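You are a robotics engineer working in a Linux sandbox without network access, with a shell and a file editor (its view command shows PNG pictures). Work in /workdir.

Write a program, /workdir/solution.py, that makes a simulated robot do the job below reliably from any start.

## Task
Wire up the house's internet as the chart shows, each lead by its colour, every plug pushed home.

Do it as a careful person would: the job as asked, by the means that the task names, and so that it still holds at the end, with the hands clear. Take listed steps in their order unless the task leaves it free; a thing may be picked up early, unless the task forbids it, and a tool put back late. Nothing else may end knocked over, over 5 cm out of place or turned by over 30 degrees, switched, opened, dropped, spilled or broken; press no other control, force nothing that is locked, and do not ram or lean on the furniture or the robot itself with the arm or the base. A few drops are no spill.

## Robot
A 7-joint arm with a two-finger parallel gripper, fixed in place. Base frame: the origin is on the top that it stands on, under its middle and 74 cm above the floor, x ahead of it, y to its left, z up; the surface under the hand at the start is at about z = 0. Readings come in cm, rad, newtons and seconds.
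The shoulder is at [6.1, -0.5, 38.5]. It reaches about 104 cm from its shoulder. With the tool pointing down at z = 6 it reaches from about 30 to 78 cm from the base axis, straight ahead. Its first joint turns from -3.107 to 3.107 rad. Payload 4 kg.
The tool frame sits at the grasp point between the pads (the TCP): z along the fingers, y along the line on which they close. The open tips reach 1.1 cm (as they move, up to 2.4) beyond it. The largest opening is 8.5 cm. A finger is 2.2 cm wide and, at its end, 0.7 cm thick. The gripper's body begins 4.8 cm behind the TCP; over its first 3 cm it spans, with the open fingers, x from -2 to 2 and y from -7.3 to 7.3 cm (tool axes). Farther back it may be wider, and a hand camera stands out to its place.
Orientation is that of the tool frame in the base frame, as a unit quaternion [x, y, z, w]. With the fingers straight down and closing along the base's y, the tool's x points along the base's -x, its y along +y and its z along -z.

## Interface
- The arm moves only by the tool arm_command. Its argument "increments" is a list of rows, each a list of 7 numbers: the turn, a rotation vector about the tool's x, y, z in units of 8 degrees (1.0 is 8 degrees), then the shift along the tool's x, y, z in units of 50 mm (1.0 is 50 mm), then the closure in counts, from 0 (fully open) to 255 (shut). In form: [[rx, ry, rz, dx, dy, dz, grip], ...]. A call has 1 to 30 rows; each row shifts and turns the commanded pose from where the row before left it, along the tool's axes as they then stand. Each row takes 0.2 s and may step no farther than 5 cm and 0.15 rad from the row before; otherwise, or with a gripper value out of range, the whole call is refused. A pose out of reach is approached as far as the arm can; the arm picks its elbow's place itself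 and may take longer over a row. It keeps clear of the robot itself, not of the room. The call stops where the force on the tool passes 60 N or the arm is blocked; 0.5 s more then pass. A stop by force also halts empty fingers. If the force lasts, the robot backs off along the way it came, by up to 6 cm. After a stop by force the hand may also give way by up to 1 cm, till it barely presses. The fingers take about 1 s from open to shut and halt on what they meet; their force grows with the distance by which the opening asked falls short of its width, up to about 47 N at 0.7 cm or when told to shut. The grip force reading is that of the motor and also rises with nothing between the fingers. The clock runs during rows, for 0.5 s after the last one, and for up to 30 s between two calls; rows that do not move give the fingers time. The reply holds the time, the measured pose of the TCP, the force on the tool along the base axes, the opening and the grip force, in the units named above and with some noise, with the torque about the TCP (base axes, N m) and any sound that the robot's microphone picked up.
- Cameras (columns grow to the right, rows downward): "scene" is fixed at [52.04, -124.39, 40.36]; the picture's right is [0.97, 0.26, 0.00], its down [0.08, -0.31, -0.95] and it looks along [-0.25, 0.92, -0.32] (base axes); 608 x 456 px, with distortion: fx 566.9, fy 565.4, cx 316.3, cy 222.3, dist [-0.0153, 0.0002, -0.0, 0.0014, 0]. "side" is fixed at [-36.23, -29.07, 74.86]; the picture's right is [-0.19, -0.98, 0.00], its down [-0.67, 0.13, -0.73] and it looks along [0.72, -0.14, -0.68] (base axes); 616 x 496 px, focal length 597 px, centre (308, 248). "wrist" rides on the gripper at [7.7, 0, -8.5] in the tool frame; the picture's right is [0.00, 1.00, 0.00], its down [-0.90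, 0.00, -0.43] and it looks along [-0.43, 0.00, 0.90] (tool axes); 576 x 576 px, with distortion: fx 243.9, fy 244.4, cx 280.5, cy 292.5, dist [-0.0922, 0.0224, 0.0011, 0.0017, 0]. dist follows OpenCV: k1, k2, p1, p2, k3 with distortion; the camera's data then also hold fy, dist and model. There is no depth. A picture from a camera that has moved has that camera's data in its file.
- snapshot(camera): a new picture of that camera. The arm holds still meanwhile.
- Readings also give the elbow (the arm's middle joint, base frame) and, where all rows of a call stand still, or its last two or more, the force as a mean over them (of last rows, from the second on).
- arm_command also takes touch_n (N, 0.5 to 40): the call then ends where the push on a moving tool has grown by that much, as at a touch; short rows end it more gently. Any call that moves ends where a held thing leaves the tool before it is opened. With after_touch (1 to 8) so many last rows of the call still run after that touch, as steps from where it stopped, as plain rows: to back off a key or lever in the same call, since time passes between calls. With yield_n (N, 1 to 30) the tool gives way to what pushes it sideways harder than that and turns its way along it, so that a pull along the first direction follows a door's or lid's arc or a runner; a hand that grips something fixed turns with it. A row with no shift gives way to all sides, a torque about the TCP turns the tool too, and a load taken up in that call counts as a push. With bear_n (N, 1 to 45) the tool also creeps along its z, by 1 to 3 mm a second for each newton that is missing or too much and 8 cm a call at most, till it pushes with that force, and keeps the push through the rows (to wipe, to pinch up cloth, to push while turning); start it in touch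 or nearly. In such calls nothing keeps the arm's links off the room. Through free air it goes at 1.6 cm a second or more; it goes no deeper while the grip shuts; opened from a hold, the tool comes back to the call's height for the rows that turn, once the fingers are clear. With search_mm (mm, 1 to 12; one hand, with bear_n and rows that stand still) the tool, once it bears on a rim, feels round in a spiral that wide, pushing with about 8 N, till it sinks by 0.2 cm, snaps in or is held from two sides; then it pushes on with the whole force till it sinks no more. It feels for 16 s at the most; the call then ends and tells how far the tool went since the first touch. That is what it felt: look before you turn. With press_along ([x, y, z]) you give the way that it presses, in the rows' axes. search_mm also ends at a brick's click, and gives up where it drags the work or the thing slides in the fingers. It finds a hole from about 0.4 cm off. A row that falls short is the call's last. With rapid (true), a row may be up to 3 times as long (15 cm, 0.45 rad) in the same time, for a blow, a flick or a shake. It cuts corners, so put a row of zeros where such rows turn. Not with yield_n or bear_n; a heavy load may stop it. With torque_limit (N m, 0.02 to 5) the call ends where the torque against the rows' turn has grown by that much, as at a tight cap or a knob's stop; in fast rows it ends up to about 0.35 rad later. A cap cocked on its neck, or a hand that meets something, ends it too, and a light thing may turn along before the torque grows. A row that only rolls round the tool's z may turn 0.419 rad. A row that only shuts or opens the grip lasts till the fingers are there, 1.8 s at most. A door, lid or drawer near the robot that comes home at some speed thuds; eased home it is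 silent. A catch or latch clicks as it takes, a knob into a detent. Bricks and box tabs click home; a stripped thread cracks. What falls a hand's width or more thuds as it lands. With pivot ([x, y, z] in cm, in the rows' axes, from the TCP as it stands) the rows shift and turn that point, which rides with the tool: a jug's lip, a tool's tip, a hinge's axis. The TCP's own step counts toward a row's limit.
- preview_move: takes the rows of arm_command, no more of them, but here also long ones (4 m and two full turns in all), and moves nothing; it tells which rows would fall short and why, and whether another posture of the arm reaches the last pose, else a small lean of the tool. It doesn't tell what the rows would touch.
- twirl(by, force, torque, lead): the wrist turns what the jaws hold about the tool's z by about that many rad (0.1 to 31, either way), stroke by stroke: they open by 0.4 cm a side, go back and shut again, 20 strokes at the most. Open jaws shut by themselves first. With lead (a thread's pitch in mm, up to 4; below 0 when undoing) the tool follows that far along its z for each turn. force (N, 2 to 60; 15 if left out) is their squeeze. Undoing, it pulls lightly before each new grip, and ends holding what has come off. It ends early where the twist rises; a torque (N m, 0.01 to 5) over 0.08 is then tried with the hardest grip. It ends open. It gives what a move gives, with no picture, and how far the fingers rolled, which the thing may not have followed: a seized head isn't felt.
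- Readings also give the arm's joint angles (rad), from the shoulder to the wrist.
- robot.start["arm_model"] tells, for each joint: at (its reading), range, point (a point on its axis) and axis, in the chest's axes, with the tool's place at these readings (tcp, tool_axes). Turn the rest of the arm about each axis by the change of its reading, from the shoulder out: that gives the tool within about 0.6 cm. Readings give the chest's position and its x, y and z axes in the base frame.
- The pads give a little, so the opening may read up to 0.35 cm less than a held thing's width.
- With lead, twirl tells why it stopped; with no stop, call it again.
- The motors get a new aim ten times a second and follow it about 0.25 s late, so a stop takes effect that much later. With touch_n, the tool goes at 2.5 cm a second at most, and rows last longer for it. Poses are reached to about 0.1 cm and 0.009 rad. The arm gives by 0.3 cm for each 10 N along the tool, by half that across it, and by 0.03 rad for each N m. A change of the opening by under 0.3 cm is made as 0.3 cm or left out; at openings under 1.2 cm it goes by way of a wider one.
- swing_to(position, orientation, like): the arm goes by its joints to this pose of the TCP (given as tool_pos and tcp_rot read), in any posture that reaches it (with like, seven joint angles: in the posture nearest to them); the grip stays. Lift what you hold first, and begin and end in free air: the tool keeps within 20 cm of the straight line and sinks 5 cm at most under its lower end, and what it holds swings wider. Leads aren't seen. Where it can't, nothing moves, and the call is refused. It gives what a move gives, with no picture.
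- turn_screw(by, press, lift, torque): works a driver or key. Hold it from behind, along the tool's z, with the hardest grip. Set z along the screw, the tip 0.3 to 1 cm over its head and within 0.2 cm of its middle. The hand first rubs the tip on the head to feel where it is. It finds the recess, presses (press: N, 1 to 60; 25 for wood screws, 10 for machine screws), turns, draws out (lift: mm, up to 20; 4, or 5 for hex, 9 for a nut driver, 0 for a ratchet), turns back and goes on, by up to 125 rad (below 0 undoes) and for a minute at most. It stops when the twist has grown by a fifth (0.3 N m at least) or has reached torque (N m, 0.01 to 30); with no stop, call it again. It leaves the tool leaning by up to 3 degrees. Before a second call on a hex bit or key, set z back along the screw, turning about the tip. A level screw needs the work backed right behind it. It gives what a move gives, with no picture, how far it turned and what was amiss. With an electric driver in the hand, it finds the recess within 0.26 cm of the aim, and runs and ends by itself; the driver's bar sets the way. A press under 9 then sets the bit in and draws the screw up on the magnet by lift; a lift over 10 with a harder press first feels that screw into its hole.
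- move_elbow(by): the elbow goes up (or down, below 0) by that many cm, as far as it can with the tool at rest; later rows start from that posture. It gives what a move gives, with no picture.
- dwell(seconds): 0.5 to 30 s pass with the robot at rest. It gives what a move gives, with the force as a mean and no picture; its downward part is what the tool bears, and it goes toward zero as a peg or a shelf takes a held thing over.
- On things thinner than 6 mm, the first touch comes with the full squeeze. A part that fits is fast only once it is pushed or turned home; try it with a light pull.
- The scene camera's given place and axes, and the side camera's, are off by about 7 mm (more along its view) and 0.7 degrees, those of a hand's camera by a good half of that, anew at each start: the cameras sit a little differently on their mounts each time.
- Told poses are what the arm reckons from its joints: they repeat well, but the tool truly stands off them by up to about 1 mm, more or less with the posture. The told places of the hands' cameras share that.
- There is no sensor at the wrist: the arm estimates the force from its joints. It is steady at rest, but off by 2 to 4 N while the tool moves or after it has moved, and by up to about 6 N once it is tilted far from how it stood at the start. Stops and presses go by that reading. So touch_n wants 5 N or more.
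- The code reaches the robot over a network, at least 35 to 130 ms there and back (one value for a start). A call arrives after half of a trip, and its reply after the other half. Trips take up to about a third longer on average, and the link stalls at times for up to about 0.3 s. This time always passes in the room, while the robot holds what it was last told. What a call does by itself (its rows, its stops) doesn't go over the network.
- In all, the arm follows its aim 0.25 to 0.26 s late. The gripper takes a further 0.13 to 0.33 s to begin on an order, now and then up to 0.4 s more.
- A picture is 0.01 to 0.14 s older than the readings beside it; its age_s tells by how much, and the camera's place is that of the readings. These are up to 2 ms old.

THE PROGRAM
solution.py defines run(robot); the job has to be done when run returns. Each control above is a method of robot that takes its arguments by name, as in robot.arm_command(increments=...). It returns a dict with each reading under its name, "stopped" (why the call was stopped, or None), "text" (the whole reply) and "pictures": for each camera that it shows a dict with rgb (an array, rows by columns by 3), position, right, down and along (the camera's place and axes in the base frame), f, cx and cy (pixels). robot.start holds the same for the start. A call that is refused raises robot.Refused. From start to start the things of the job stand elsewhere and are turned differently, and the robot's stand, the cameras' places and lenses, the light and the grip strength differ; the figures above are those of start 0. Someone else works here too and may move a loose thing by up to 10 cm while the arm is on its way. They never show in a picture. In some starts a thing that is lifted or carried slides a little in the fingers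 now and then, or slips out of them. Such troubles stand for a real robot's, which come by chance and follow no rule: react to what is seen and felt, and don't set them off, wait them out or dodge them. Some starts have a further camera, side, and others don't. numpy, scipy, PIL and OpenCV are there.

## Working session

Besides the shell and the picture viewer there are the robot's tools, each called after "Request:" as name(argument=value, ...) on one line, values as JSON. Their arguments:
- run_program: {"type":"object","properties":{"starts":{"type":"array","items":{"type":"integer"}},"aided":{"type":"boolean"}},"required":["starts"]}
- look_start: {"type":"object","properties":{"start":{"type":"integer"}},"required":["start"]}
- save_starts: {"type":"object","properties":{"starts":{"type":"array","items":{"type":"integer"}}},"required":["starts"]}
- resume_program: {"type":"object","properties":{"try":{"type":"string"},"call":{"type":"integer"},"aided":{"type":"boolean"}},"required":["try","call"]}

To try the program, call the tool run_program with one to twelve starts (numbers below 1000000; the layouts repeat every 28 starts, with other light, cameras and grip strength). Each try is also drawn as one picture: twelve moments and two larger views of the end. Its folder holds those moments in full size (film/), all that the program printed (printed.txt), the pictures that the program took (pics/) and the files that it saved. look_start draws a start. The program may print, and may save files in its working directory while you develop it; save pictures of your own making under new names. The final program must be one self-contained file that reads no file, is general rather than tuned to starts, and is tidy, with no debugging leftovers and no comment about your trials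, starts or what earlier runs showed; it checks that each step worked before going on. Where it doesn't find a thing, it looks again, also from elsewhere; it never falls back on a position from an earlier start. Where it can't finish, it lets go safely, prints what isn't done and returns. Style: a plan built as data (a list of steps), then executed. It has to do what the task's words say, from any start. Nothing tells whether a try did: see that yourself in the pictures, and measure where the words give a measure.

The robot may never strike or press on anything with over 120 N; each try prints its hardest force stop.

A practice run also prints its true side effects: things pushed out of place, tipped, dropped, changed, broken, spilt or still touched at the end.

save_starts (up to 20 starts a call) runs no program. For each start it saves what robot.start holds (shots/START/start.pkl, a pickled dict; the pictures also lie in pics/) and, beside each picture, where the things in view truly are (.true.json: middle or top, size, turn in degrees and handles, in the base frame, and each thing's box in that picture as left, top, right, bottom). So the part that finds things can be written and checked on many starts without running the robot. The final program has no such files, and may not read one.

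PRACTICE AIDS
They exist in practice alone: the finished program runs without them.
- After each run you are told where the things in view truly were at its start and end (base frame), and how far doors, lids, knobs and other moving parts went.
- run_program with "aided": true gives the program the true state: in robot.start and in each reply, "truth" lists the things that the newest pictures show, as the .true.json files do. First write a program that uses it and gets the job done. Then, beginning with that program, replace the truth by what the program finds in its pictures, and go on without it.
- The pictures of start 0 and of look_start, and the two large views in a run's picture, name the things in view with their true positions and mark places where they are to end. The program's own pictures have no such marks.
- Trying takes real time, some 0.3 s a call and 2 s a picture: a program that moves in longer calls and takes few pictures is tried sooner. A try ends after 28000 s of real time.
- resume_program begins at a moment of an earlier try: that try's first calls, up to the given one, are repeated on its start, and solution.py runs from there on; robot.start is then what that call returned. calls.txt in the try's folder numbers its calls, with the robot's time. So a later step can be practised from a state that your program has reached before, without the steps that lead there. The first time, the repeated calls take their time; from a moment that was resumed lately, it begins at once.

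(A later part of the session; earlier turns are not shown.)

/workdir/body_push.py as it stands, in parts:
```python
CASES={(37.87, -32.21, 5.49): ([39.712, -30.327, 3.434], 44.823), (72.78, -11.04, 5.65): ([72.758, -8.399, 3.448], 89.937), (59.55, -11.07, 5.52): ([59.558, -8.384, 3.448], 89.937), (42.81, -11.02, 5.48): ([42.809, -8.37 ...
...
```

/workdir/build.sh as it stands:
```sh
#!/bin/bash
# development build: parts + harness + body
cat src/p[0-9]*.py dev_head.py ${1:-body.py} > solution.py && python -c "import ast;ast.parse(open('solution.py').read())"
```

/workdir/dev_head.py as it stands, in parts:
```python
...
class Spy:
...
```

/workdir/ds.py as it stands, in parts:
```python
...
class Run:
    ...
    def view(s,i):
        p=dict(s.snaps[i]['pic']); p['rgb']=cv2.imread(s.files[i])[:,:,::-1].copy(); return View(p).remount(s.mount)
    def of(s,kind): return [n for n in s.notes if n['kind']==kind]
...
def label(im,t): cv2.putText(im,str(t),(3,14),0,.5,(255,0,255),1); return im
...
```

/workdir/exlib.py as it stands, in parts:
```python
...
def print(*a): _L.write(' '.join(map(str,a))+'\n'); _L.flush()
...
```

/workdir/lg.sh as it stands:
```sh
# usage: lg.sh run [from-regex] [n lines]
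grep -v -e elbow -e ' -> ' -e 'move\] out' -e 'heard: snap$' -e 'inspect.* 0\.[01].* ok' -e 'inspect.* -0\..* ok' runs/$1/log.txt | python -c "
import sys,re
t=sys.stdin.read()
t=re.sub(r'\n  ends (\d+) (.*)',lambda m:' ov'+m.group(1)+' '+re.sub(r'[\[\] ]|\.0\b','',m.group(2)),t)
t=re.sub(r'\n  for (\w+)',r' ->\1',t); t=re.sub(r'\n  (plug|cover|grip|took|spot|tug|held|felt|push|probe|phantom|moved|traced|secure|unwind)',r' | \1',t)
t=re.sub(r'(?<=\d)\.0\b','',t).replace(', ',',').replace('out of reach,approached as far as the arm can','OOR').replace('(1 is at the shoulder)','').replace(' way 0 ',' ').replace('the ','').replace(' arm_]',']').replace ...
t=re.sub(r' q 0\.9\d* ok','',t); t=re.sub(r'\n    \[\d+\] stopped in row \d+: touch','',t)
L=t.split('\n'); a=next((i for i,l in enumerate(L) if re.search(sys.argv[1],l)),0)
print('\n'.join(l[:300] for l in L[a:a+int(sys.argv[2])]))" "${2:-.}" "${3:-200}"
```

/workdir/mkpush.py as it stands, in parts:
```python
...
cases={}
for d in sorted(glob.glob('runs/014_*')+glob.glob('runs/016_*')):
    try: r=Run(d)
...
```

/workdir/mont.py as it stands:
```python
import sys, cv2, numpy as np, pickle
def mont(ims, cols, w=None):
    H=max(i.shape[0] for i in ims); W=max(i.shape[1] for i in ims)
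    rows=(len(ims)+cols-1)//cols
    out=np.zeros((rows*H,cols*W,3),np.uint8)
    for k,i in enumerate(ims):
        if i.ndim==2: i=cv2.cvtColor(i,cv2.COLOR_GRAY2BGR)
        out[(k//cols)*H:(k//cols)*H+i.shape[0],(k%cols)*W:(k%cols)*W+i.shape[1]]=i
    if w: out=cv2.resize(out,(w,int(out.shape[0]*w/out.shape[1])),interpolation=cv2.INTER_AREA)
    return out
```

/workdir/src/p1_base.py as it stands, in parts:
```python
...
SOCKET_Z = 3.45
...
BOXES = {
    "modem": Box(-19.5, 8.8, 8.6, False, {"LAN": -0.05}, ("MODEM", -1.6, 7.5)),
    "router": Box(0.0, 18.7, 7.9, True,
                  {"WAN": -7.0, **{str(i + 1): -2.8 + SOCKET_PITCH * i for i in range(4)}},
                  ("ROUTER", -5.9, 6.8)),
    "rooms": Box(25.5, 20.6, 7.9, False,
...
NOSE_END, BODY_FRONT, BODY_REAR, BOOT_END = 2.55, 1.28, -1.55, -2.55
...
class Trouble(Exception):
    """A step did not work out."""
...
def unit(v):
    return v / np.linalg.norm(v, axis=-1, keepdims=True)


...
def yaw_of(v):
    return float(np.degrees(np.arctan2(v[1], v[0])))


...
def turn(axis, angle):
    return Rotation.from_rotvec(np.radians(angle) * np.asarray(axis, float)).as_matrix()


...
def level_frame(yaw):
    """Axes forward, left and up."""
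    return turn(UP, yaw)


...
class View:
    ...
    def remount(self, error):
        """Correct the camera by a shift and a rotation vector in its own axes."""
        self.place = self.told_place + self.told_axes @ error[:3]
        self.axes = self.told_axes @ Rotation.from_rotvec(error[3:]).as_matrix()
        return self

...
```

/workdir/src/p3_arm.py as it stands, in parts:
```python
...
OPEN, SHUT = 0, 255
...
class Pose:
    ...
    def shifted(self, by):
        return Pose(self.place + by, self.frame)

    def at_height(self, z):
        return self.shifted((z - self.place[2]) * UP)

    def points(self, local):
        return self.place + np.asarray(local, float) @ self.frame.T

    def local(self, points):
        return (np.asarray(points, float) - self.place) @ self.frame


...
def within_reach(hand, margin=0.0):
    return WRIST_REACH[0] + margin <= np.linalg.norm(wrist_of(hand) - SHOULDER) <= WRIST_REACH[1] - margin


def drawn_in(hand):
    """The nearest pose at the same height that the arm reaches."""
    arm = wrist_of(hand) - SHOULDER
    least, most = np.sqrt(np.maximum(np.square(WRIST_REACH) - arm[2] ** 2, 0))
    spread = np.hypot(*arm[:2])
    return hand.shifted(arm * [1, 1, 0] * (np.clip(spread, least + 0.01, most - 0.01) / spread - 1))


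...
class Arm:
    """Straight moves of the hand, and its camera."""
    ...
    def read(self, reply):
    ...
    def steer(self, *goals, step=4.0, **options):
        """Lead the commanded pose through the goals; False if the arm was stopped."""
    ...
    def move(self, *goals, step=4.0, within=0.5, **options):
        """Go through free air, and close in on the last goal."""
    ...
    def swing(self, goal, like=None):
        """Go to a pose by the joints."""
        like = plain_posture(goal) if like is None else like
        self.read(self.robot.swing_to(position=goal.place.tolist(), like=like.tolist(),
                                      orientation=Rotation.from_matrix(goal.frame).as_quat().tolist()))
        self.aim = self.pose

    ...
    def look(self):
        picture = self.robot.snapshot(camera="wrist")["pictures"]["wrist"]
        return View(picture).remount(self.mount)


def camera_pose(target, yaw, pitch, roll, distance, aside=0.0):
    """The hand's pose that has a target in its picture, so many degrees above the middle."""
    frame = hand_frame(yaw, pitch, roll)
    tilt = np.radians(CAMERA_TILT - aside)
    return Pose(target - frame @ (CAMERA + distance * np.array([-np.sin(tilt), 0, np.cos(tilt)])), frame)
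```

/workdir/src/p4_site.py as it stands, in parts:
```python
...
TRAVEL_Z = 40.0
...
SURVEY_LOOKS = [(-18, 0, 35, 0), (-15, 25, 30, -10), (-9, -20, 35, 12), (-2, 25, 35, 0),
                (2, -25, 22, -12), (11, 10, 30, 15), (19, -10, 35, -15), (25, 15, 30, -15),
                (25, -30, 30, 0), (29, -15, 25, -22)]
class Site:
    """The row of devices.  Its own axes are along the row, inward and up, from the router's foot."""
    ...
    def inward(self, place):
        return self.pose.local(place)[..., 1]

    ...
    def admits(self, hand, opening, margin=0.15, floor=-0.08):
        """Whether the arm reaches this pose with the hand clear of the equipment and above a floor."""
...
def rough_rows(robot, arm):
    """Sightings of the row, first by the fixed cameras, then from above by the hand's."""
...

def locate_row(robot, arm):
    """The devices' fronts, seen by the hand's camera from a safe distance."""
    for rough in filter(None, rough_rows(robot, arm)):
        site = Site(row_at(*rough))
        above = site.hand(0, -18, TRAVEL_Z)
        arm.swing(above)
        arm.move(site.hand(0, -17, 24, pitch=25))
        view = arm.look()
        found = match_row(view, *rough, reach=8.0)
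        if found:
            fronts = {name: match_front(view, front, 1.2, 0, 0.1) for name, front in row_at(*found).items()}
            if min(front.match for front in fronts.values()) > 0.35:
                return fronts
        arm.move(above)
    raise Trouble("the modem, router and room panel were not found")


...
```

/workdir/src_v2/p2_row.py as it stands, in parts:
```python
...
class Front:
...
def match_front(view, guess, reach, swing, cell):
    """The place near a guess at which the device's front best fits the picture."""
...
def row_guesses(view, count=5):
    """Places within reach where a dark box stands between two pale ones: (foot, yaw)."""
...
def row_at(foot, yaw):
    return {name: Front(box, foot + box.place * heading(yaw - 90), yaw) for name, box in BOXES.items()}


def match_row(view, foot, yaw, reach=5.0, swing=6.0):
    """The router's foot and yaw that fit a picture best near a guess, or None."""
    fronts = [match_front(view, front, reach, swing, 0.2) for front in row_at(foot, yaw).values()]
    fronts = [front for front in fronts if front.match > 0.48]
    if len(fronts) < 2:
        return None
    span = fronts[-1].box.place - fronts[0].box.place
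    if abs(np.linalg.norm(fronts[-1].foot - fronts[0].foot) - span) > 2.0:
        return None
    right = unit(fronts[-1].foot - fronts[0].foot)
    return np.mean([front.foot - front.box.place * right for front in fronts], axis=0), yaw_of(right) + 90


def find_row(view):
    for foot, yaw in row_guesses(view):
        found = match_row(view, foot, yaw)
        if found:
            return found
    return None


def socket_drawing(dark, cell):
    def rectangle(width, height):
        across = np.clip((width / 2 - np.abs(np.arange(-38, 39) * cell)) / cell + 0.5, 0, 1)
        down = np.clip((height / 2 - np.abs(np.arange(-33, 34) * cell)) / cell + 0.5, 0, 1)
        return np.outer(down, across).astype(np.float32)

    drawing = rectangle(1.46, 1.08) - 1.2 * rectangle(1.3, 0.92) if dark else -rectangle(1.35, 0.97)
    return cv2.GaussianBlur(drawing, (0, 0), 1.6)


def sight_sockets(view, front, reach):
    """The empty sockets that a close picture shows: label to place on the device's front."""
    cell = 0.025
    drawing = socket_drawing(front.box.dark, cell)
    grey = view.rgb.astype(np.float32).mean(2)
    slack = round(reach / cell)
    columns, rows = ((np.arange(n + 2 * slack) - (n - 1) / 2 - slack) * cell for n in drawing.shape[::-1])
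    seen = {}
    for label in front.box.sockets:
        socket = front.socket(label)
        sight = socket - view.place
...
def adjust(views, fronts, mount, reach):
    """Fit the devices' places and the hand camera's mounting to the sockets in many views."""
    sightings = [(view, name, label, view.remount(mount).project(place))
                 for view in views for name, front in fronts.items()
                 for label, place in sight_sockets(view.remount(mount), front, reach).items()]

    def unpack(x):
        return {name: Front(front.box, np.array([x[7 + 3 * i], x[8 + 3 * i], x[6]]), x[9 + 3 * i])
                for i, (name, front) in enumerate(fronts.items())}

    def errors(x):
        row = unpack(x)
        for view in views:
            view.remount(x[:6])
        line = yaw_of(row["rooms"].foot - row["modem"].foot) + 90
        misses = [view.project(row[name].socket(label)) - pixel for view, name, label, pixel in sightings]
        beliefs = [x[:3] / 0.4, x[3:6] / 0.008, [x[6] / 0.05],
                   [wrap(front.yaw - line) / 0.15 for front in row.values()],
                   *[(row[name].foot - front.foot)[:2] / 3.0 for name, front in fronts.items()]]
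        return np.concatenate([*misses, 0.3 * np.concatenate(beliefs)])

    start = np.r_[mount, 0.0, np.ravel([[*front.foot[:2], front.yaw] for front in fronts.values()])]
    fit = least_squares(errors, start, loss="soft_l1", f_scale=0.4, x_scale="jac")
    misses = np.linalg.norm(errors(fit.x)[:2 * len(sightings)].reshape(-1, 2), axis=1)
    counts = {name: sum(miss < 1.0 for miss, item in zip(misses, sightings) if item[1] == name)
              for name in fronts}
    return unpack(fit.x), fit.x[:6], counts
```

View /workdir/tmp/a.png

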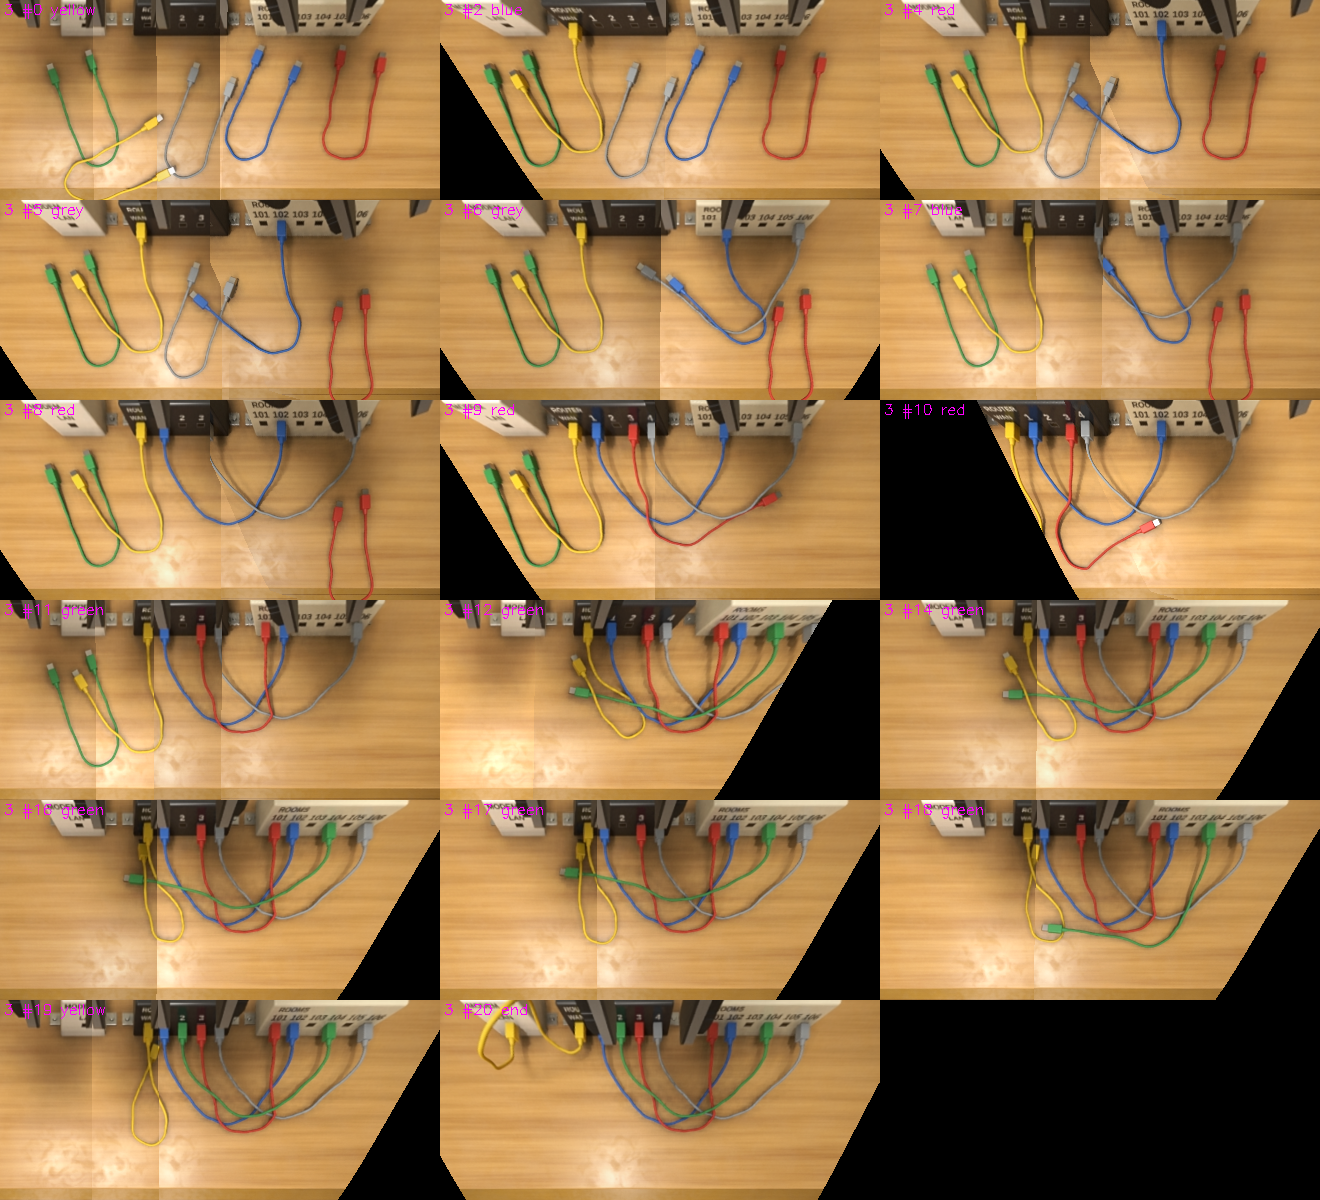

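```bash
cd /workdir && cat > sub.py <<'E'
def sub(f,a,b):
    f=f if '/' in f else __import__('glob').glob('src/%s*.py'%f)[0]
    s=open(f).read(); assert s.count(a)==1,(f,a,s.count(a)); open(f,'w').write(s.replace(a,b))
def cut(f,a,b,new):
    f=f if '/' in f else __import__('glob').glob('src/%s*.py'%f)[0]
    s=open(f).read(); i=s.index(a); j=s.index(b,i) if b else len(s); open(f,'w').write(s[:i]+new+s[j:])
E
python - <<'E'
from sub import *
cut('p2','def match_row(','def socket_drawing','''def find_row(view):
    """About where a picture from afar shows the row: the router's foot and yaw, or None."""
    for guess in row_guesses(view):
        fronts = [match_front(view, front, 5.0, 6.0, 0.2) for front in row_at(*guess).values()]
        fronts = [front for front in fronts if front.match > 0.48]
        if len(fronts) >= 2:
            line = fronts[-1].foot - fronts[0].foot
            if abs(np.linalg.norm(line) - (fronts[-1].box.place - fronts[0].box.place)) < 2.0:
                feet = [front.foot - front.box.place * unit(line) for front in fronts]
                return np.mean(feet, axis=0), yaw_of(line) + 90
    return None


def place_row(view, guess):
    """The router's foot and yaw from a near picture of all three devices, or None.

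    The row's length tells its distance better than the camera's tilt does.
    """
    fronts = [match_front(view, front, 9.0, 6.0, 0.2) for front in row_at(*guess).values()]
    line = fronts[-1].foot - fronts[0].foot
    scale = (fronts[-1].box.place - fronts[0].box.place) / np.linalg.norm(line)
    feet = [view.place + scale * (front.foot - view.place) - front.box.place * unit(line) for front in fronts]
    if min(front.match for front in fronts) < 0.4 or abs(scale - 1) > 0.1 or np.ptp(feet, axis=0).max() > 1.0:
        return None
    return np.mean(feet, axis=0) * [1, 1, 0], yaw_of(line) + 90


''')
cut('p2','    counts = {name: sum(miss',None,'''    seen = [(name, label) for miss, (_, name, label, _) in zip(misses, sightings) if miss < 1.0]
    return unpack(fit.x), fit.x[:6], seen

''')
sub('p2','''"""Fit the devices' places and the hand camera's mounting to the sockets in many views."""''','''"""Fit the devices' places and the hand camera's mounting to many views; also lists the sockets seen."""''')
cut('p4','def locate_row(',None,'''def locate_row(arm, guess):
    """The devices' fronts near a guess, seen by the hand's camera from a safe distance; or None."""
    site = Site(row_at(*guess))
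    arm.swing(site.hand(0, -18, TRAVEL_Z))
    for along, z in ((0, 24), (5, 27), (-4, 25)):
        arm.move(site.hand(along, -17, z, pitch=25), within=2.0)
        found = place_row(arm.look(), guess)
        if found:
            return row_at(*found)
    return None


def measure_row(arm, fronts):
    """The fronts' exact places, and how the hand's camera sits on its mount; None unless all sockets show."""
    site, views, mount = Site(fronts), [], arm.mount
    for distance in (20, 22, 18):
        for along, yaw, pitch, roll in SURVEY_LOOKS:
            hand = camera_pose(site.pose.points([along, 0, SOCKET_Z]), site.yaw + yaw, pitch, roll, distance)
            if site.admits(hand, 8.5, margin=1.0) and within_reach(hand, 1.0):
                arm.move(hand.shifted(-3 * fronts["router"].inward), hand)
                views.append(arm.look())
        for reach in (1.3, 0.4, 0.25):
            fronts, mount, seen = adjust(views, fronts, mount, reach)
        if len(seen) >= 20 and all((name, label) in seen for name, box in BOXES.items() for label in box.sockets):
            return fronts, mount
    return None


def survey(robot, arm):
    """Find the devices and measure their sockets."""
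    arm.move(arm.pose.at_height(TRAVEL_Z))
    for guess in filter(None, rough_rows(robot, arm)):
        fronts = locate_row(arm, guess)
        measured = fronts and measure_row(arm, fronts)
        if measured:
            fronts, arm.mount = measured
            return Site(fronts)
        arm.move(drawn_in(arm.pose.at_height(TRAVEL_Z)), within=3.0)
    raise Trouble("the modem, router and room panel were not found")

''')
E
cat > t_sv.py <<'E'
from ds import *
from multiprocessing import Pool
def one(d):
    try: r=Run(d)
    except Exception: return ''
    n=r.of('site')[0]['snap']; out=d[5:]
    views=[r.view(i).remount(np.zeros(6)) for i in range(n)]
    far=[v for v in views if v.place[2]>24]; near=[v for v in views if v.place[2]<=24]
    rng=np.random.default_rng(1)
    for v in far[::-1]:
        guess=(r.site.pose.points([*rng.uniform(-4,4,2),0]),r.site.yaw+rng.uniform(-3,3))
        f=place_row(v,guess); out+=' | %s'%(f and (r.site.pose.local(f[0])[:2].round(2).tolist(),round(f[1]-r.site.yaw,1)),)
    if not f: return out
    fronts,mount=row_at(*f),np.zeros(6)
    for reach in (1.3,.4,.25): fronts,mount,seen=adjust(near,fronts,mount,reach)
    return out+' %s diff %s'%(''.join(str(min(9,seen.count((k,l)))) for k,b in BOXES.items() for l in b.sockets),[round(float(np.linalg.norm(fronts[k].foot-r.site.fronts[k].foot)),2) for k in fronts])
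with Pool(2) as p:
    for o in p.imap(one,sorted(glob.glob('runs/022_*')+glob.glob('runs/016_*')+glob.glob('runs/014_*'))): print(o.replace('np.float64',''))
E
OMP_NUM_THREADS=1 python t_sv.py
```

```text
014_start0 | ([-0.12, 0.24], (0.2)) 356765444433 diff [0.0, 0.0, 0.0]
014_start1 | ([0.38, 0.61], (0.6)) 356765444432 diff [0.0, 0.0, 0.0]
014_start12 | ([-0.47, 0.21], (0.5)) 356766444432 diff [0.0, 0.0, 0.0]
014_start13 | ([0.16, 0.13], (0.2)) 345655344432 diff [0.0, 0.0, 0.0]
014_start15 | ([0.21, -0.42], (0.2)) 356754444432 diff [0.0, 0.0, 0.0]
014_start2 | ([-0.33, -0.47], (0.2)) 355544222222 diff [0.0, 0.0, 0.0]
014_start20 | ([0.4, -0.22], (-0.2)) 356764344432 diff [0.0, 0.0, 0.0]
014_start23 | ([-0.01, 0.36], (-0.2)) 356765444432 diff [0.0, 0.0, 0.0]
014_start25 | ([0.24, -0.11], (0.2)) 355653222221 diff [0.0, 0.0, 0.0]
014_start3 | ([0.49, -0.59], (-0.2)) 355554222222 diff [0.0, 0.0, 0.0]
014_start7 | ([-0.22, 0.08], (0.1)) 356765444433 diff [0.0, 0.0, 0.0]
014_start9 | ([0.22, -0.1], (0.2)) 345545444433 diff [0.0, 0.0, 0.0]
016_start0 | ([-0.09, 0.22], (0.2)) 356765444433 diff [0.0, 0.0, 0.0]
016_start1 | ([0.38, 0.6], (0.6)) 356765444432 diff [0.0, 0.0, 0.0]
016_start3 | ([0.45, -0.54], (-0.2)) 355554222222 diff [0.0, 0.0, 0.0]
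016_start9 | ([0.16, -0.07], (0.1)) 345545444433 diff [0.0, 0.0, 0.0]
022_start10 | ([0.02, -0.38], (-0.2)) 344454222222 diff [0.0, 0.0, 0.0]
022_start14 | ([0.39, -0.33], (0.1)) 345555444333 diff [0.0, 0.0, 0.0]
022_start16 | ([-0.57, 0.03], (0.1)) 355555333333 diff [0.0, 0.0, 0.0]
022_start17 | ([-0.55, -0.15], (0.5)) 356766444432 diff [0.0, 0.0, 0.0]
022_start18 | ([0.24, -0.19], (0.6)) 355653222222 diff [0.0, 0.0, 0.0]
022_start19 | ([-0.66, -0.11], (-0.6)) 356656444433 diff [0.0, 0.0, 0.0]
022_start21 | ([0.29, -0.47], (0.4)) | ([0.33, -0.29], (0.4)) 356656444433 diff [0.0, 0.01, 3.3]
022_start22 | ([0.26, 0.22], (-0.2)) 356765344432 diff [0.0, 0.0, 0.0]
022_start24 | ([-0.1, 0.13], (-0.6)) 356765444432 diff [0.0, 0.0, 0.0]
022_start4 | ([0.11, -0.5], (-0.2)) 356666444433 diff [0.0, 0.0, 0.0]
022_start5 | ([0.29, -0.31], (0.5)) 356656444433 diff [0.0, 0.0, 0.0]
022_start8 | ([0.03, -0.62], (0.2)) 356656444433 diff [0.0, 0.0, 0.0]
```

```bash
cd /workdir && ./lg.sh 022_start4 | grep -B1 -A1 -e TROUBLE -e push -e TRUE -e phantom -e TRACED | cut -c1-420; for s in 5 10 16 19; do echo "== $s"; grep -v -e elbow -e 'heard: snap$' runs/022_start$s/log.txt > /dev/null; ./lg.sh 022_start$s | grep -e TROUBLE -e push -e TRUE -e phantom -e TRACED -e heard -e force| cut -c1-330; done
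```

```text
blue t 427 snap 74 call 337  ov2 9,-5 ->1 | plug [8.5,-5.4,0.8] [39,5,-0] q 0.82 ok | cover 3.46 | grip 2 body in cost 1.16 way 0.2 slide [3.5 0. ] 
  TROUBLE arm met resistance on its way [5.9,-6.9,9]
blue t 468 snap 78 call 363  ov2 12,-3 ->1 | plug [11.9,-3.2,1] [-11,15,1] q 0.86 ok | grip 1 body in cost 0.3   | push -0.07 18  | push -0.08 16  | push -0.06 15  | push -0.09 16  | push 0.13 13  | push -0.08 16  | push -0.09 16  | push -0.07 16  | push -0.08 16  | push -0.08 17  | push 0.11 12  | 
  TROUBLE plug does not go in [-2.6,-3.8,5.6] | spot [0.3,-10.5] 0 c 0.56
blue t 616 snap 85 call 485  ov2 0,-10 ->1 | plug [0.4,-10.2,0.7] [24,1,-1] | grip 0 body in cost 0.5  
--
green t 901 snap 124 call 691  ov2 8,-11 ->2 | plug [8.1,-10.7,0.8] [40,5,-2] | grip 0 body in cost 0.25   | unwind [-1.7,0.2,-0.76,2.27,0.14,0.78,-0.73]
yellow t 961 snap 134 call 738  ov2 -4,-5 ->LAN | plug [-4.2,-5.3,1.3] [-25,20,9] q 0.75 TRUE d=[0.01,-0,-0.03] yaw-4 tilt70 | cover 4.46 | grip 10 body in cost 2.21 way 0.23 slide [ 0. -2.] 
  inspect yellow LAN 0.06 TRUE d=[-0.06,-0.02,-0.18] yaw+0 tilt92
  inspect blue 1 0.06 TRUE d=[-0.03,-0.02,-0.18] yaw+1 tilt92
  inspect grey 4 0.1 TRUE d=[-0.03,-0.02,-0.18] yaw+1 tilt92
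END seated 10 snapped 10 True t 1046.5 snaps 150
== 5
blue t 161 snap 34 call 130  ov2 17,-5,25,-7 ->102 | plug [24.8,-7.3,0.6] [-17,1,-0] q 0.89 TRUE d=[-0.14,-0.11,0.16] yaw-0 tilt90 | grip 0 body in cost 0  
grey t 298 snap 59 call 249  ov2 0,-5,9,-6 ->106 | plug [9,-6.2,0.7] [-5,0,2] q 0.85 ok | grip 20 boot in cost 1.16   | push 0.17 12  | push -0.09 13  | push 0.17 12  | push -0.1 13  | push 0.13 12  | push -0.15 10  | push -0.12 13  | push -0.13 14  | push -0.12 13  | push -0.12 11  | push -0.12 12 
  TROUBLE plug does not go in [33.4,-5.7,5.2] | spot [24.8,-10.5] 0 c 0.97
grey t 463 snap 64 call 380  ov2 27,-8,7,-5 ->106 | plug [26.6,-8.2,0.7] [-13,3,-0] q 0.88 TRUE d=[-0.14,-0.05,0.2] yaw+0 tilt87 | grip 22 boot in cost 1.51   | held TRUE d=[-0.14,-0.01,0.17] yaw-1 tilt91
  TROUBLE fingers met something on their way down [7.9,-6.7,3.9]
  TROUBLE fingers met something on their way down [8.2,-6.6,3.9]
  TROUBLE fingers met something on their way down [8.4,-6.9,4]
grey t 602 snap 89 call 505  ov2 7,-6 ->4 | plug [7.5,-6,0.7] [51,0,-3] q 0.9 TRUE d=[-0.18,-0.02,0.05] yaw+1 tilt90 | grip 1 body in cost 0.96 way 0.04  
  TROUBLE fingers met something on their way down [8.2,-6.6,3.9]
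blue t 690 snap 106 call 585  ov2 11,-3 ->1 | plug [11.1,-3.2,0.8] [14,6,-2] q 0.89 TRUE d=[-0.09,-0.15,0.03] yaw+1 tilt85 | grip 0 body in cost 0.01  
red t 832 snap 125 call 687  ov2 18,-18 ->101 | plug [18.2,-18.2,0.6] [-64,2,0] q 0.93 TRUE d=[0.08,-0.07,0.16] yaw-1 tilt90 | grip 0 body in cost 0.03  
green t 1066 snap 159 call 860  ov2 12,-26 ->2 | plug [11.9,-26.2,0.8] [85,6,-10] | grip 0 body in cost 0.25   | push 1.37 31 snap
yellow t 1132 snap 169 call 911  ov2 -8,-9 ->LAN | plug [-8.3,-9.2,0.7] [9,1,-1] q 0.89 ok | grip 8 body in cost 0.11   | held TRUE d=[0.18,-0.07,0.02] yaw+0 tilt90
  inspect red 3 0.02 TRUE d=[-0.1,-0.19,0.03] yaw+2 tilt90
== 10
blue t 81 snap 20 call 72  ov2 24,-12,17,-10 ->102 | plug [24.3,-11.6,0.7] [-9,1,-2] q 0.91 TRUE d=[-0.04,-0.09,0.16] yaw+1 tilt90 | grip 0 body in cost 0  
  TROUBLE arm met resistance on its way [24.3,-12.4,8.2]
red t 197 snap 43 call 182 ASIDE ov2 32,-6,40,-5 ->3 | plug [32.1,-6.3,0.6] [7,-1,-7] q 0.92 TRUE d=[-0.07,-0.03,0.25] yaw+1 tilt90 | grip 41 boot SHIFT cost 2.1   | spot [27.6,-19.5] 0 c 1.03
grey t 293 snap 56 call 252  | traced 42.5 [-2.28,-9.69,1.47] ov3 -2,-10TRACED ->4 | plug [-2.4,-8.9,0.8] [71,1,-10] q 0.72 ok | cover 1.7 | grip 11 body in cost 2.1 way 0.33 slide [-1.8 -6.8]  | push -0.51 10  | push -0.36 14  | push -0.49 14  | push -0.45 14  | push 1.17 31 snap | probe 0 -0.28
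blue t 398 snap 68 call 339  | traced 42.5 [8.94,-6.57,2.06] ov3 9,-7TRACED ->1 | plug [8.9,-6.4,0.7] [38,4,2] q 0.75 TRUE d=[-0.07,0,0.18] yaw-0 tilt86 | cover 1.06 | grip 19 boot in cost 1.46 way 0.02 slide [ 1.9 -0.5]  | held TRUE d=[-0.08,-0.03,0.15] yaw-2 tilt93
red t 485 snap 81 call 405  ov2 27,-17,37,-13 ->3 | plug [26.7,-17.6,0.6] [13,-2,-4] q 0.92 TRUE d=[-0,-0.11,0.16] yaw-0 tilt90 | grip 18 boot in cost 1.33   | held TRUE d=[0.36,0,0.04] yaw+1 tilt91
red t 533 snap 88 call 440  ov2 30,-13 ->101 | plug [29.5,-12.8,0.6] [-61,0,9] q 0.91 TRUE d=[0.02,-0.02,0.18] yaw-1 tilt90 | cover 0.08 | grip 58 nose SHIFT cost 2.34   | took 1.6 | spot [26.5,-18] -50 c 1.05
red t 570 snap 94 call 468  | unwind [-1.38,1.39,-0.77,0.55,0.48,1.15,1.01] ov2 27,-17 ->101 | plug [26.3,-17.5,0.7] [-74,1,5] | grip 0 body in cost 0   | push -0.05 13  | push -0.07 11  | push -0.04 15  | push -0.09 10  | push 0.2 17  | push -0.08 11  | push -0.09 10  | push -0.07 12  | push -0.07 
  TROUBLE plug does not go in [17.4,-4,5.2] | spot [22,-10.5] -25 c 0.72
red t 733 snap 101 call 602  ov2 22,-10 ->101 | plug [22.3,-10.3,0.7] [-38,4,-1] q 0.93 TRUE d=[0.01,-0.06,0.23] yaw+1 tilt86 | grip 1 body in cost 0.3   | held TRUE d=[0.03,-0.04,0.18] yaw+0 tilt90
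  inspect yellow LAN 0.02 TRUE d=[-0.13,-0.16,0.06] yaw+0 tilt90
  inspect yellow WAN 0.1 TRUE d=[-0.18,0.01,0.06] yaw-1 tilt91
  inspect green 2 0.14 TRUE d=[-0.16,-0.13,-0.04] yaw+1 tilt92
== 16
grey t 210 snap 47 call 192  ov2 -4,-11,11,-10 ->106 | plug [11,-10.1,0.7] [-4,0,-1] q 0.83 ok | grip 20 boot in cost 1.16   | push 0.06 13  | push 0.05 13  | push -0.19 11  | push 0.03 13  | push -0.24 14  | push 0.01 13  | push -0.25 13  | push -0.28 10  | push -0.25 10  | push -0.04 13  | push -0
  TROUBLE plug does not go in [33.5,-6,5.2] | spot [16,-12] 0 c 1.2
    [312] stopped in row 1: force on tool passed its limit at 60 N (readings are from after stop)
  TROUBLE arm met resistance on its way [-1.2,-20.7,9.5]
green t 758 snap 119 call 648  ov2 -10,-14,-19,-15 ->104 | plug [-10.5,-13.7,0.7] [-9,1,0] | grip 16 boot in cost 1.56 way 0.14   | held TRUE d=[-0.11,0.16,0.05] yaw-1 tilt90
== 19
blue t 376 snap 69 call 317  ov2 10,-6 ->1 | plug [10.1,-6,0.9] [25,8,-1] | grip 1 body in cost 0.05   | held TRUE d=[-0.08,0,-0.16] yaw-0 tilt97
yellow t 704 snap 115 call 555  ov2 4,-13 ->LAN | plug [3,-13.5,2] [-85,-2,12] q 0.68 ok | cover 0.11 | grip 3 body in cost 0.5 way 0.03 slide [-3.4 -0.9]  | push 0.2 21  | push -0.01 17  | push 0.24 19  | push 0.28 19  | push 0.04 13  | push 0.05 15  | push 0.3 21  | push 0.05 13  | push 0.05 15  |
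  TROUBLE plug does not go in [-19.4,-4.4,5.7] | spot [-19.5,-10.5] 0 c 0.52
```

```bash
cd /workdir && cat > t_tr.py <<'E'
from ds import *
import re
for d,snap in eval(sys.argv[1]):
    r=Run(d); T=[t for s,t in r.rec['trace'] if t.startswith('push') and snap<=s<snap+9]
    seqs=[]; last=9
    for t in T:
        v=[float(x) for x in re.findall(r'-?\d+\.?\d*(?:e-?\d+)?',t)]
        if abs(v[1])<3 and last>8 or not seqs: seqs.append([])
        last=-v[1]; seqs[-1].append('%.2f/%d(%d,%d)'%(v[0],-v[1],v[2],v[3]))
    print(d)
    for s in seqs[:int(sys.argv[2])]: print('   ',' '.join(s))
E
python t_tr.py "[('022_start5',59),('022_start16',47),('022_start10',94),('022_start4',78),('022_start19',115),('022_start10',56)]" 6; python - <<'E'
exec(open('ds.py').read())
import re
# first-bump forces of normal insertions, by start
for d in sorted(glob.glob('runs/022_*')):
    r=Run(d); V=[[float(x) for x in re.findall(r'-?\d+\.?\d*(?:e-?\d+)?',t)] for s,t in r.rec['trace'] if t.startswith('push')]
    out=[]
    for a,b,c in zip(V,V[1:],V[2:]):
        if b[0]<0.52<=c[0]: out.append('%.2f/%d'%(b[0],-b[1]))
    print(d[9:],' '.join(out[:11]))
ims=[]
for d,s in [('022_start5',59),('022_start16',47),('022_start10',94),('022_start4',78),('022_start19',115),('022_start10',56)]:
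    r=Run(d)
    i=next(i for i in range(s,s+12) if r.snaps[i]['width']<1.9 and r.snaps[i]['tool'][0][2]<10.5 and r.site.inward(np.array(r.snaps[i]['tool'][0]))>-7.5 and abs(r.snaps[i]['width']-1.45)>.08)
    v=r.view(i); ims.append(label(cv2.resize(v.rgb[230:400,200:370,::-1],None,fx=1.4,fy=1.4),d[9:]))
cv2.imwrite('tmp/a.png',mont(ims,6))
E
```

```text
022_start5
    -0.10/1(1,2) 0.16/5(1,1) 0.17/8(2,2) 0.17/12(0,1)
    -0.11/0(1,0) -0.09/5(2,1) -0.10/9(1,1) -0.09/13(0,0)
    -0.08/0(1,0) 0.15/4(2,0) 0.15/7(2,0) 0.17/12(0,0)
    -0.15/2(0,0) -0.10/5(0,0) -0.09/9(0,0) -0.10/13(1,-1)
    -0.04/0(0,1) 0.12/3(0,0) 0.13/8(1,2) 0.13/12(1,1)
    -0.12/2(-2,0) -0.10/6(0,0) -0.15/10(-1,0)
022_start16
    -0.05/0(0,0) 0.06/4(0,-1) 0.06/9(-1,-1) 0.06/12(-1,0)
    -0.14/1(0,0) 0.04/4(-1,0) 0.05/8(0,0) 0.05/12(-1,0)
    -0.19/1(0,0) -0.19/7(0,-1) -0.19/10(0,0)
    -0.19/1(0,0) -0.12/4(1,0) 0.03/8(2,-1) 0.03/12(0,0)
    -0.25/1(0,1) -0.25/6(-1,1) -0.23/9(0,2) -0.24/14(-1,2)
    -0.13/1(0,1) 0.00/5(-1,0) 0.00/9(0,1) 0.01/13(0,0) -0.24/3(0,0) -0.24/7(0,0) -0.25/12(0,0)
022_start10
    -0.06/0(0,0) -0.04/3(-1,-1) -0.04/8(-1,0) -0.05/12(-1,0)
    -0.15/1(0,0) -0.06/5(0,0) -0.07/11(-1,-1)
    -0.11/0(-1,0) -0.06/4(0,-3) -0.05/9(0,-1) -0.04/15(0,-1)
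    -0.09/0(1,0) -0.09/5(1,0) -0.09/10(2,0)
    -0.05/1(0,0) 0.01/4(0,0) 0.19/7(-1,-2) 0.20/12(0,-2) 0.20/17(0,-1)
    -0.08/0(0,0) -0.09/5(1,0) -0.08/10(1,0)
022_start4
    -0.09/2(0,0) -0.06/9(0,0) -0.07/17(1,0)
    -0.09/0(0,0) -0.08/9(2,-1) -0.08/15(3,-2)
    -0.06/1(0,0) -0.06/7(1,0) -0.06/15(3,-1)
    -0.13/0(0,1) -0.09/8(1,0) -0.09/15(2,0)
    -0.14/0(0,0) 0.09/6(0,-3) 0.13/13(2,-3)
    -0.16/2(0,0) -0.08/8(2,0) -0.08/16(3,-1)
022_start19
    -0.18/0(1,1) 0.18/2(-1,1) 0.19/10(1,0) 0.20/21(2,2)
    -0.07/0(0,0) -0.01/9(2,0) -0.01/16(5,-1)
    -0.11/0(0,0) 0.22/3(1,0) 0.22/10(2,-1) 0.24/19(4,-2)
    -0.11/0(0,0) 0.09/6(0,0) 0.28/12(0,-1) 0.28/18(3,0)
    -0.08/1(-2,0) 0.04/5(1,1) 0.04/13(2,0)
    -0.04/1(0,0) 0.04/7(1,-1) 0.05/15(4,0)
022_start10
    -0.14/0(0,-1) 0.23/2(1,-1) 0.32/4(1,-1) 0.62/7(1,-2) 0.66/11(0,-1) 0.75/15(1,0) 0.76/18(0,-1) 0.86/21(1,0) 1.27/23(1,1) -0.54/5(0,0) -0.51/10(1,0) -0.47/4(2,0) -0.38/8(2,0) -0.36/14(4,2) -0.54/4(1,2) -0.52/9(1,2) -0.49/14(2,2) -0.50/4(0,1) -0.48/9(1,2) -0.45/14(3,2) -0.32/3(0,1) 0.00/4(0,1) 0.34/7(1,2) 0.55/10(2,2) 0.59/14(2,1) 0.69/19(3,1) 0.77/22(4,2) 0.77/28(4,2) 0.95/29(2,0) 1.17/31(0,1)
start10 0.27/9 0.41/6 0.32/4 0.34/7 0.25/4 0.44/14 0.50/4 0.38/6 0.49/12 0.47/8
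start14 0.18/6 0.19/3 0.22/2 0.43/1 0.20/4 0.20/3 0.45/5 0.46/5 0.24/8 0.47/6
start16 0.40/7 0.36/7 0.31/2 0.31/9 0.40/7 0.37/7 0.29/3 0.26/2 0.20/4 0.21/2
start17 0.48/8 0.38/6 0.37/4 0.43/5 0.37/1 0.40/7 0.23/3 0.34/4 0.34/0 0.50/8
start18 0.24/1 0.34/6 0.49/8 0.28/7 0.39/10 0.36/8 0.32/3 0.34/6 0.25/2 0.21/4
start19 0.18/2 0.23/3 0.45/3 0.42/6 0.43/7 0.43/5 0.22/2 0.40/5 0.36/5 0.28/2
start21 0.33/1 0.40/6 0.36/6 0.34/2 0.28/2 0.37/0 0.30/2 0.18/5 0.36/3 0.38/4 0.46/-1
start22 0.38/7 0.46/6 0.29/1 0.38/4 0.33/2 0.43/8 0.44/6 0.29/0 0.39/7 0.33/4
start24 0.31/4 0.22/3 0.34/5 0.36/2 0.23/2 0.22/3 0.35/10 0.34/9 0.29/1 0.40/10
start4 0.29/4 0.43/8 0.45/6 0.51/7 0.25/3 0.39/9 0.37/7 0.29/2 0.29/3 0.26/5
start5 0.26/4 0.47/5 0.49/5 0.45/7 0.38/8 0.23/4 0.39/5 0.36/6 0.38/8 0.38/11
start8 0.44/10 0.38/7 0.43/15 0.29/3 0.51/15 0.29/2 0.36/7 0.22/1 0.41/5 0.28/3
```

View /workdir/tmp/a.png

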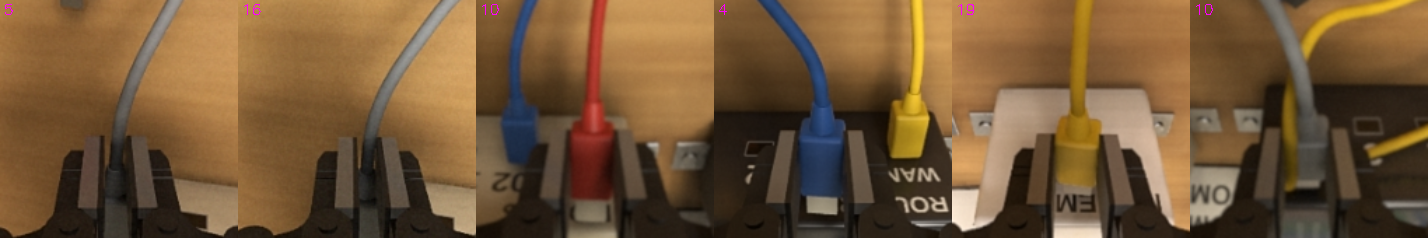

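```bash
cd /workdir && python - <<'E'
exec(open('ds.py').read())
cases={}
for d,s,sock in [('022_start5',59,('rooms','106')),('022_start16',47,('rooms','106')),('022_start10',94,('rooms','101')),('022_start4',78,('router','1')),('022_start19',115,('modem','LAN'))]:
    r=Run(d); c0=r.snaps[s]['call']; C=[c for c in r.rec['calls'] if c[0]>c0]
    loc=lambda c:r.site.pose.local(np.array(c[3]))
    k=next(k for k,c in enumerate(C) if c[6]<1.7 and 4.5<loc(c)[2]<7 and loc(c)[1]>-7 and abs(loc(c)[0]-r.site.along(r.site.seat(sock).place))<1.5 and loc(C[k+1])[1]>loc(c)[1]+0.3)
    seat=r.site.seat(sock); print(d,C[k][0],loc(C[k]).round(2),loc(C[k+1]).round(2))
    cases[tuple(float(x) for x in C[k][3])]=(seat.place.round(3).tolist(),round(yaw_of(seat.frame[:,0]),3))
open('cases.py','w').write('CASES=%r\n'%cases)
E
cat > body_map.tmpl <<'E'

def run(robot):
    robot = Spy(robot); arm = Arm(robot); arm.grip = SHUT
    key = min(CASES, key=lambda k: np.linalg.norm(arm.pose.place - k))
    seat = Pose(np.array(CASES[key][0]), level_frame(CASES[key][1]))
    inward = seat.frame[:, 0]
    touch0 = arm.pose.shifted(0.6 * inward)
    nose = touch0.local(seat.points([BODY_FRONT, 0, 0]))
    def peck(left, up, roll=0, pitch=0):
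        fr = turn(inward, roll) @ turn(seat.frame[:, 1], pitch) @ touch0.frame
        touch = Pose(touch0.points(nose) - fr @ nose + seat.frame @ [0, left, up], fr)
        arm.move(touch.shifted(-0.5 * inward), step=0.5, within=0.04)
        arm.steer(touch.shifted(0.9 * inward), step=0.25)
        d = seat.local(arm.pose.points(nose))[0] - BODY_FRONT
        arm.steer(touch.shifted(-0.5 * inward), step=0.5)
        return d
    L = (0.16, 0.08, 0, -0.08, -0.16, -0.24)
    print('left', L)
    for up in UPS:
        print('%5.2f' % up, ' '.join('%4d' % (100 * peck(l, up)) for l in L))
    for roll in (-12, -6, 6, 12):
        print('roll', roll, ' '.join('%4d' % (100 * peck(l, u, roll)) for l, u in ((0, 0), (-0.08, 0), (0, -0.14), (-0.08, -0.14))))
    print(peck(0, 0))
E
(cat cases.py; echo "UPS=(0.3,0.2,0.1,0,-0.1,-0.2,-0.3,-0.4,-0.5)"; cat body_map.tmpl) > body_push.py; ./build.sh body_push.py
```

```text
022_start5 272 [33.3  -5.84  5.49] [33.28 -5.3   5.51]
022_start16 213 [33.27 -5.92  5.52] [33.19 -5.37  5.43]
022_start10 501 [17.28 -3.98  5.57] [17.22 -3.49  5.46]
022_start4 392 [-2.82 -3.9   5.89] [-2.79 -3.37  5.84]
022_start19 579 [-19.48  -4.41   5.94] [-19.5   -3.93   5.91]
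```

Request:
resume_program(try="022_start5", call=272)

```text
start 5: the program crashed; ended at 719 s after 355 calls; force stops 0; side effects: net grey lead b is still touched; picture: runs/023_start5/film.png
truly, at the start (base frame, cm): yellow lead middle [26.0, -45.6, 0.5]; yellow plug middle [31.4, -34.2, 0.7], turned -44.0 degrees; yellow plug middle [37.2, -39.8, 0.7], turned -44.0 degrees; blue lead middle [36.7, -57.4, 0.4]; blue plug middle [45.4, -48.2, 0.7], turned -62.0 degrees; blue plug middle [49.1, -55.3, 0.7], turned -62.0 degrees; green lead middle [3.7, -32.1, 0.4]; green plug middle [13.8, -24.7, 0.7], turned -72.0 degrees; green plug middle [16.3, -32.3, 0.7], turned -72.0 degrees; red lead middle [45.5, -69.2, 0.4]; red plug middle [53.6, -59.6, 0.7], turned -59.0 degrees; red plug middle [57.8, -66.4, 0.7], turned -59.0 degrees; grey lead middle [27.1, -48.1, 0.4]; grey plug middle [33.5, -37.3, 0.7], turned -49.0 degrees; grey plug middle [38.7, -43.3, 0.7], turned -49.0 degrees; wiring chart middle [62.8, -26.8, 13.3], turned -39.0 degrees
truly, at the end (base frame, cm): yellow lead middle [19.6, -38.7, 1.3]; yellow plug middle [15.1, -27.5, 0.8], turned -16.0 degrees; yellow plug middle [30.9, -28.5, 3.4], turned -45.0 degrees; blue lead middle [40.7, -57.9, 1.1]; blue plug middle [38.8, -46.0, 0.7], turned -16.0 degrees; blue plug middle [50.4, -48.0, 3.4], turned -44.0 degrees; green lead middle [3.7, -32.1, 0.4]; green plug middle [13.8, -24.7, 0.7], turned -72.0 degrees; green plug middle [16.3, -32.3, 0.7], turned -73.0 degrees; red lead middle [42.6, -73.9, 0.4]; red plug middle [49.5, -65.4, 0.7], turned -63.0 degrees; red plug middle [54.3, -67.6, 0.7], turned -49.0 degrees; grey lead middle [43.0, -58.7, 1.3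]; grey plug middle [36.6, -41.9, 0.7], turned 7.0 degrees; grey plug middle [58.5, -57.9, 3.5], turned -44.0 degrees; wiring chart middle [62.8, -26.8, 13.3], turned -39.0 degrees
left (0.16, 0.08, 0, -0.08, -0.16, -0.24)
 0.30   -4   -3   -4   -4   18   11
 0.20   -7   10   13    6    6  -16
 0.10  -16    4    5  -18  -18  -16
 0.00    1   -1    0   -1   -3  -29
-0.10  -26  -28   -2   -5   -8  -34
-0.20  -32  -32  -10  -11  -10   -8
-0.30  -49  -27  -29  -29  -27  -30
-0.40  -56  -56  -56  -55  -52  -53
-0.50  -61  -59  -58  -56  -52  -49
roll -12  -50  -49  -50  -49
roll -6  -44  -45  -48  -43
Traceback (most recent call last):
  File "solution.py", line 1881, in run
    print('roll', roll, ' '.join('%4d' % (100 * peck(l, u, roll)) for l, u in ((0, 0), (-0.08, 0), (0, -0.14), (-0.08, -0.14))))
                        ~~~~~~~~^^^^^^^^^^^^^^^^^^^^^^^^^^^^^^^^^^^^^^^^^^^^^^^^^^^^^^^^^^^^^^^^^^^^^^^^^^^^^^^^^^^^^^^^^^^^^^^
  File "solution.py", line 1881, in <genexpr>
    print('roll', roll, ' '.join('%4d' % (100 * peck(l, u, roll)) for l, u in ((0, 0), (-0.08, 0), (0, -0.14), (-0.08, -0.14))))
                                                ~~~~^^^^^^^^^^^^
  File "solution.py", line 1871, in peck
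    arm.move(touch.shifted(-0.5 * inward), step=0.5, within=0.04)
    ~~~~~~~~^^^^^^^^^^^^^^^^^^^^^^^^^^^^^^^^^^^^^^^^^^^^^^^^^^^^^
  File "solution.py", line 520, in move
    raise Trouble("the arm does not reach the place")
<run_path>.Trouble: the arm does not reach the place
```

Request:
resume_program(try="022_start19", call=579)

```text
start 19: the program ran to its end; ended at 1161 s after 383 calls; force stops 0; side effects: net yellow lead a is still touched; picture: runs/024_start19/film.png
truly, at the start (base frame, cm): yellow lead middle [7.6, -39.5, 0.5]; yellow plug middle [17.4, -32.6, 0.7], turned -77.0 degrees; yellow plug middle [20.7, -39.4, 0.7], turned -73.0 degrees; blue lead middle [32.9, -64.5, 0.4]; blue plug middle [36.5, -52.4, 0.7], turned -35.0 degrees; blue plug middle [43.0, -57.0, 0.7], turned -35.0 degrees; green lead middle [4.2, -32.0, 0.5]; green plug middle [10.3, -20.8, 0.7], turned -44.0 degrees; green plug middle [13.6, -25.3, 0.7], turned -33.0 degrees; red lead middle [38.6, -74.3, 0.4]; red plug middle [37.2, -61.8, 0.7], turned -11.0 degrees; red plug middle [45.0, -63.4, 0.7], turned -12.0 degrees; grey lead middle [26.9, -53.4, 0.4]; grey plug middle [27.7, -40.8, 0.7], turned -22.0 degrees; grey plug middle [35.1, -43.9, 0.7], turned -22.0 degrees
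truly, at the end (base frame, cm): yellow lead middle [13.7, -36.0, 1.6]; yellow plug middle [17.2, -24.6, 3.4], turned -45.0 degrees; yellow plug middle [27.4, -32.0, 3.4], turned -46.0 degrees; blue lead middle [31.2, -50.7, 1.6]; blue plug middle [30.4, -35.0, 3.4], turned -45.0 degrees; blue plug middle [46.9, -51.5, 3.4], turned -46.0 degrees; green lead middle [35.1, -53.8, 2.4]; green plug middle [32.7, -37.3, 3.4], turned -45.0 degrees; green plug middle [51.5, -56.1, 3.4], turned -46.0 degrees; red lead middle [31.5, -52.6, 1.8]; red plug middle [35.0, -39.7, 3.4], turned -44.0 degrees; red plug middle [44.5, -49.1, 3.4], turned -46.0 degrees; grey lead middle [39.7, -58.4, 1.8]; grey plug middle [37.4, -42.0, 3.4], turned -44.0 degrees; grey plug middle [56.2, -60.8, 3.4], turned -46.0 degrees; wiring chart middle [45.8, -17.1, 13.3], turned -39.0 degrees
left (0.16, 0.08, 0, -0.08, -0.16, -0.24)
 0.30    4    1    3    2    0    2
 0.20    3    4   28   28   29    8
 0.10    6   34   33   34   35    6
 0.00   33   34   35   36   33    7
-0.10    8   32   33   32   33    6
-0.20    5   30   33   30   32   32
-0.30    1   35   29   28   26    4
-0.40   35   34   33   28    5    4
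-0.50   35   29   37   29    4    6
roll -12    4    9    9    8
roll -6    5    8   11    8
roll 6    8    9   31   35
roll 12   13   11   30   10
0.47598213983493776
```

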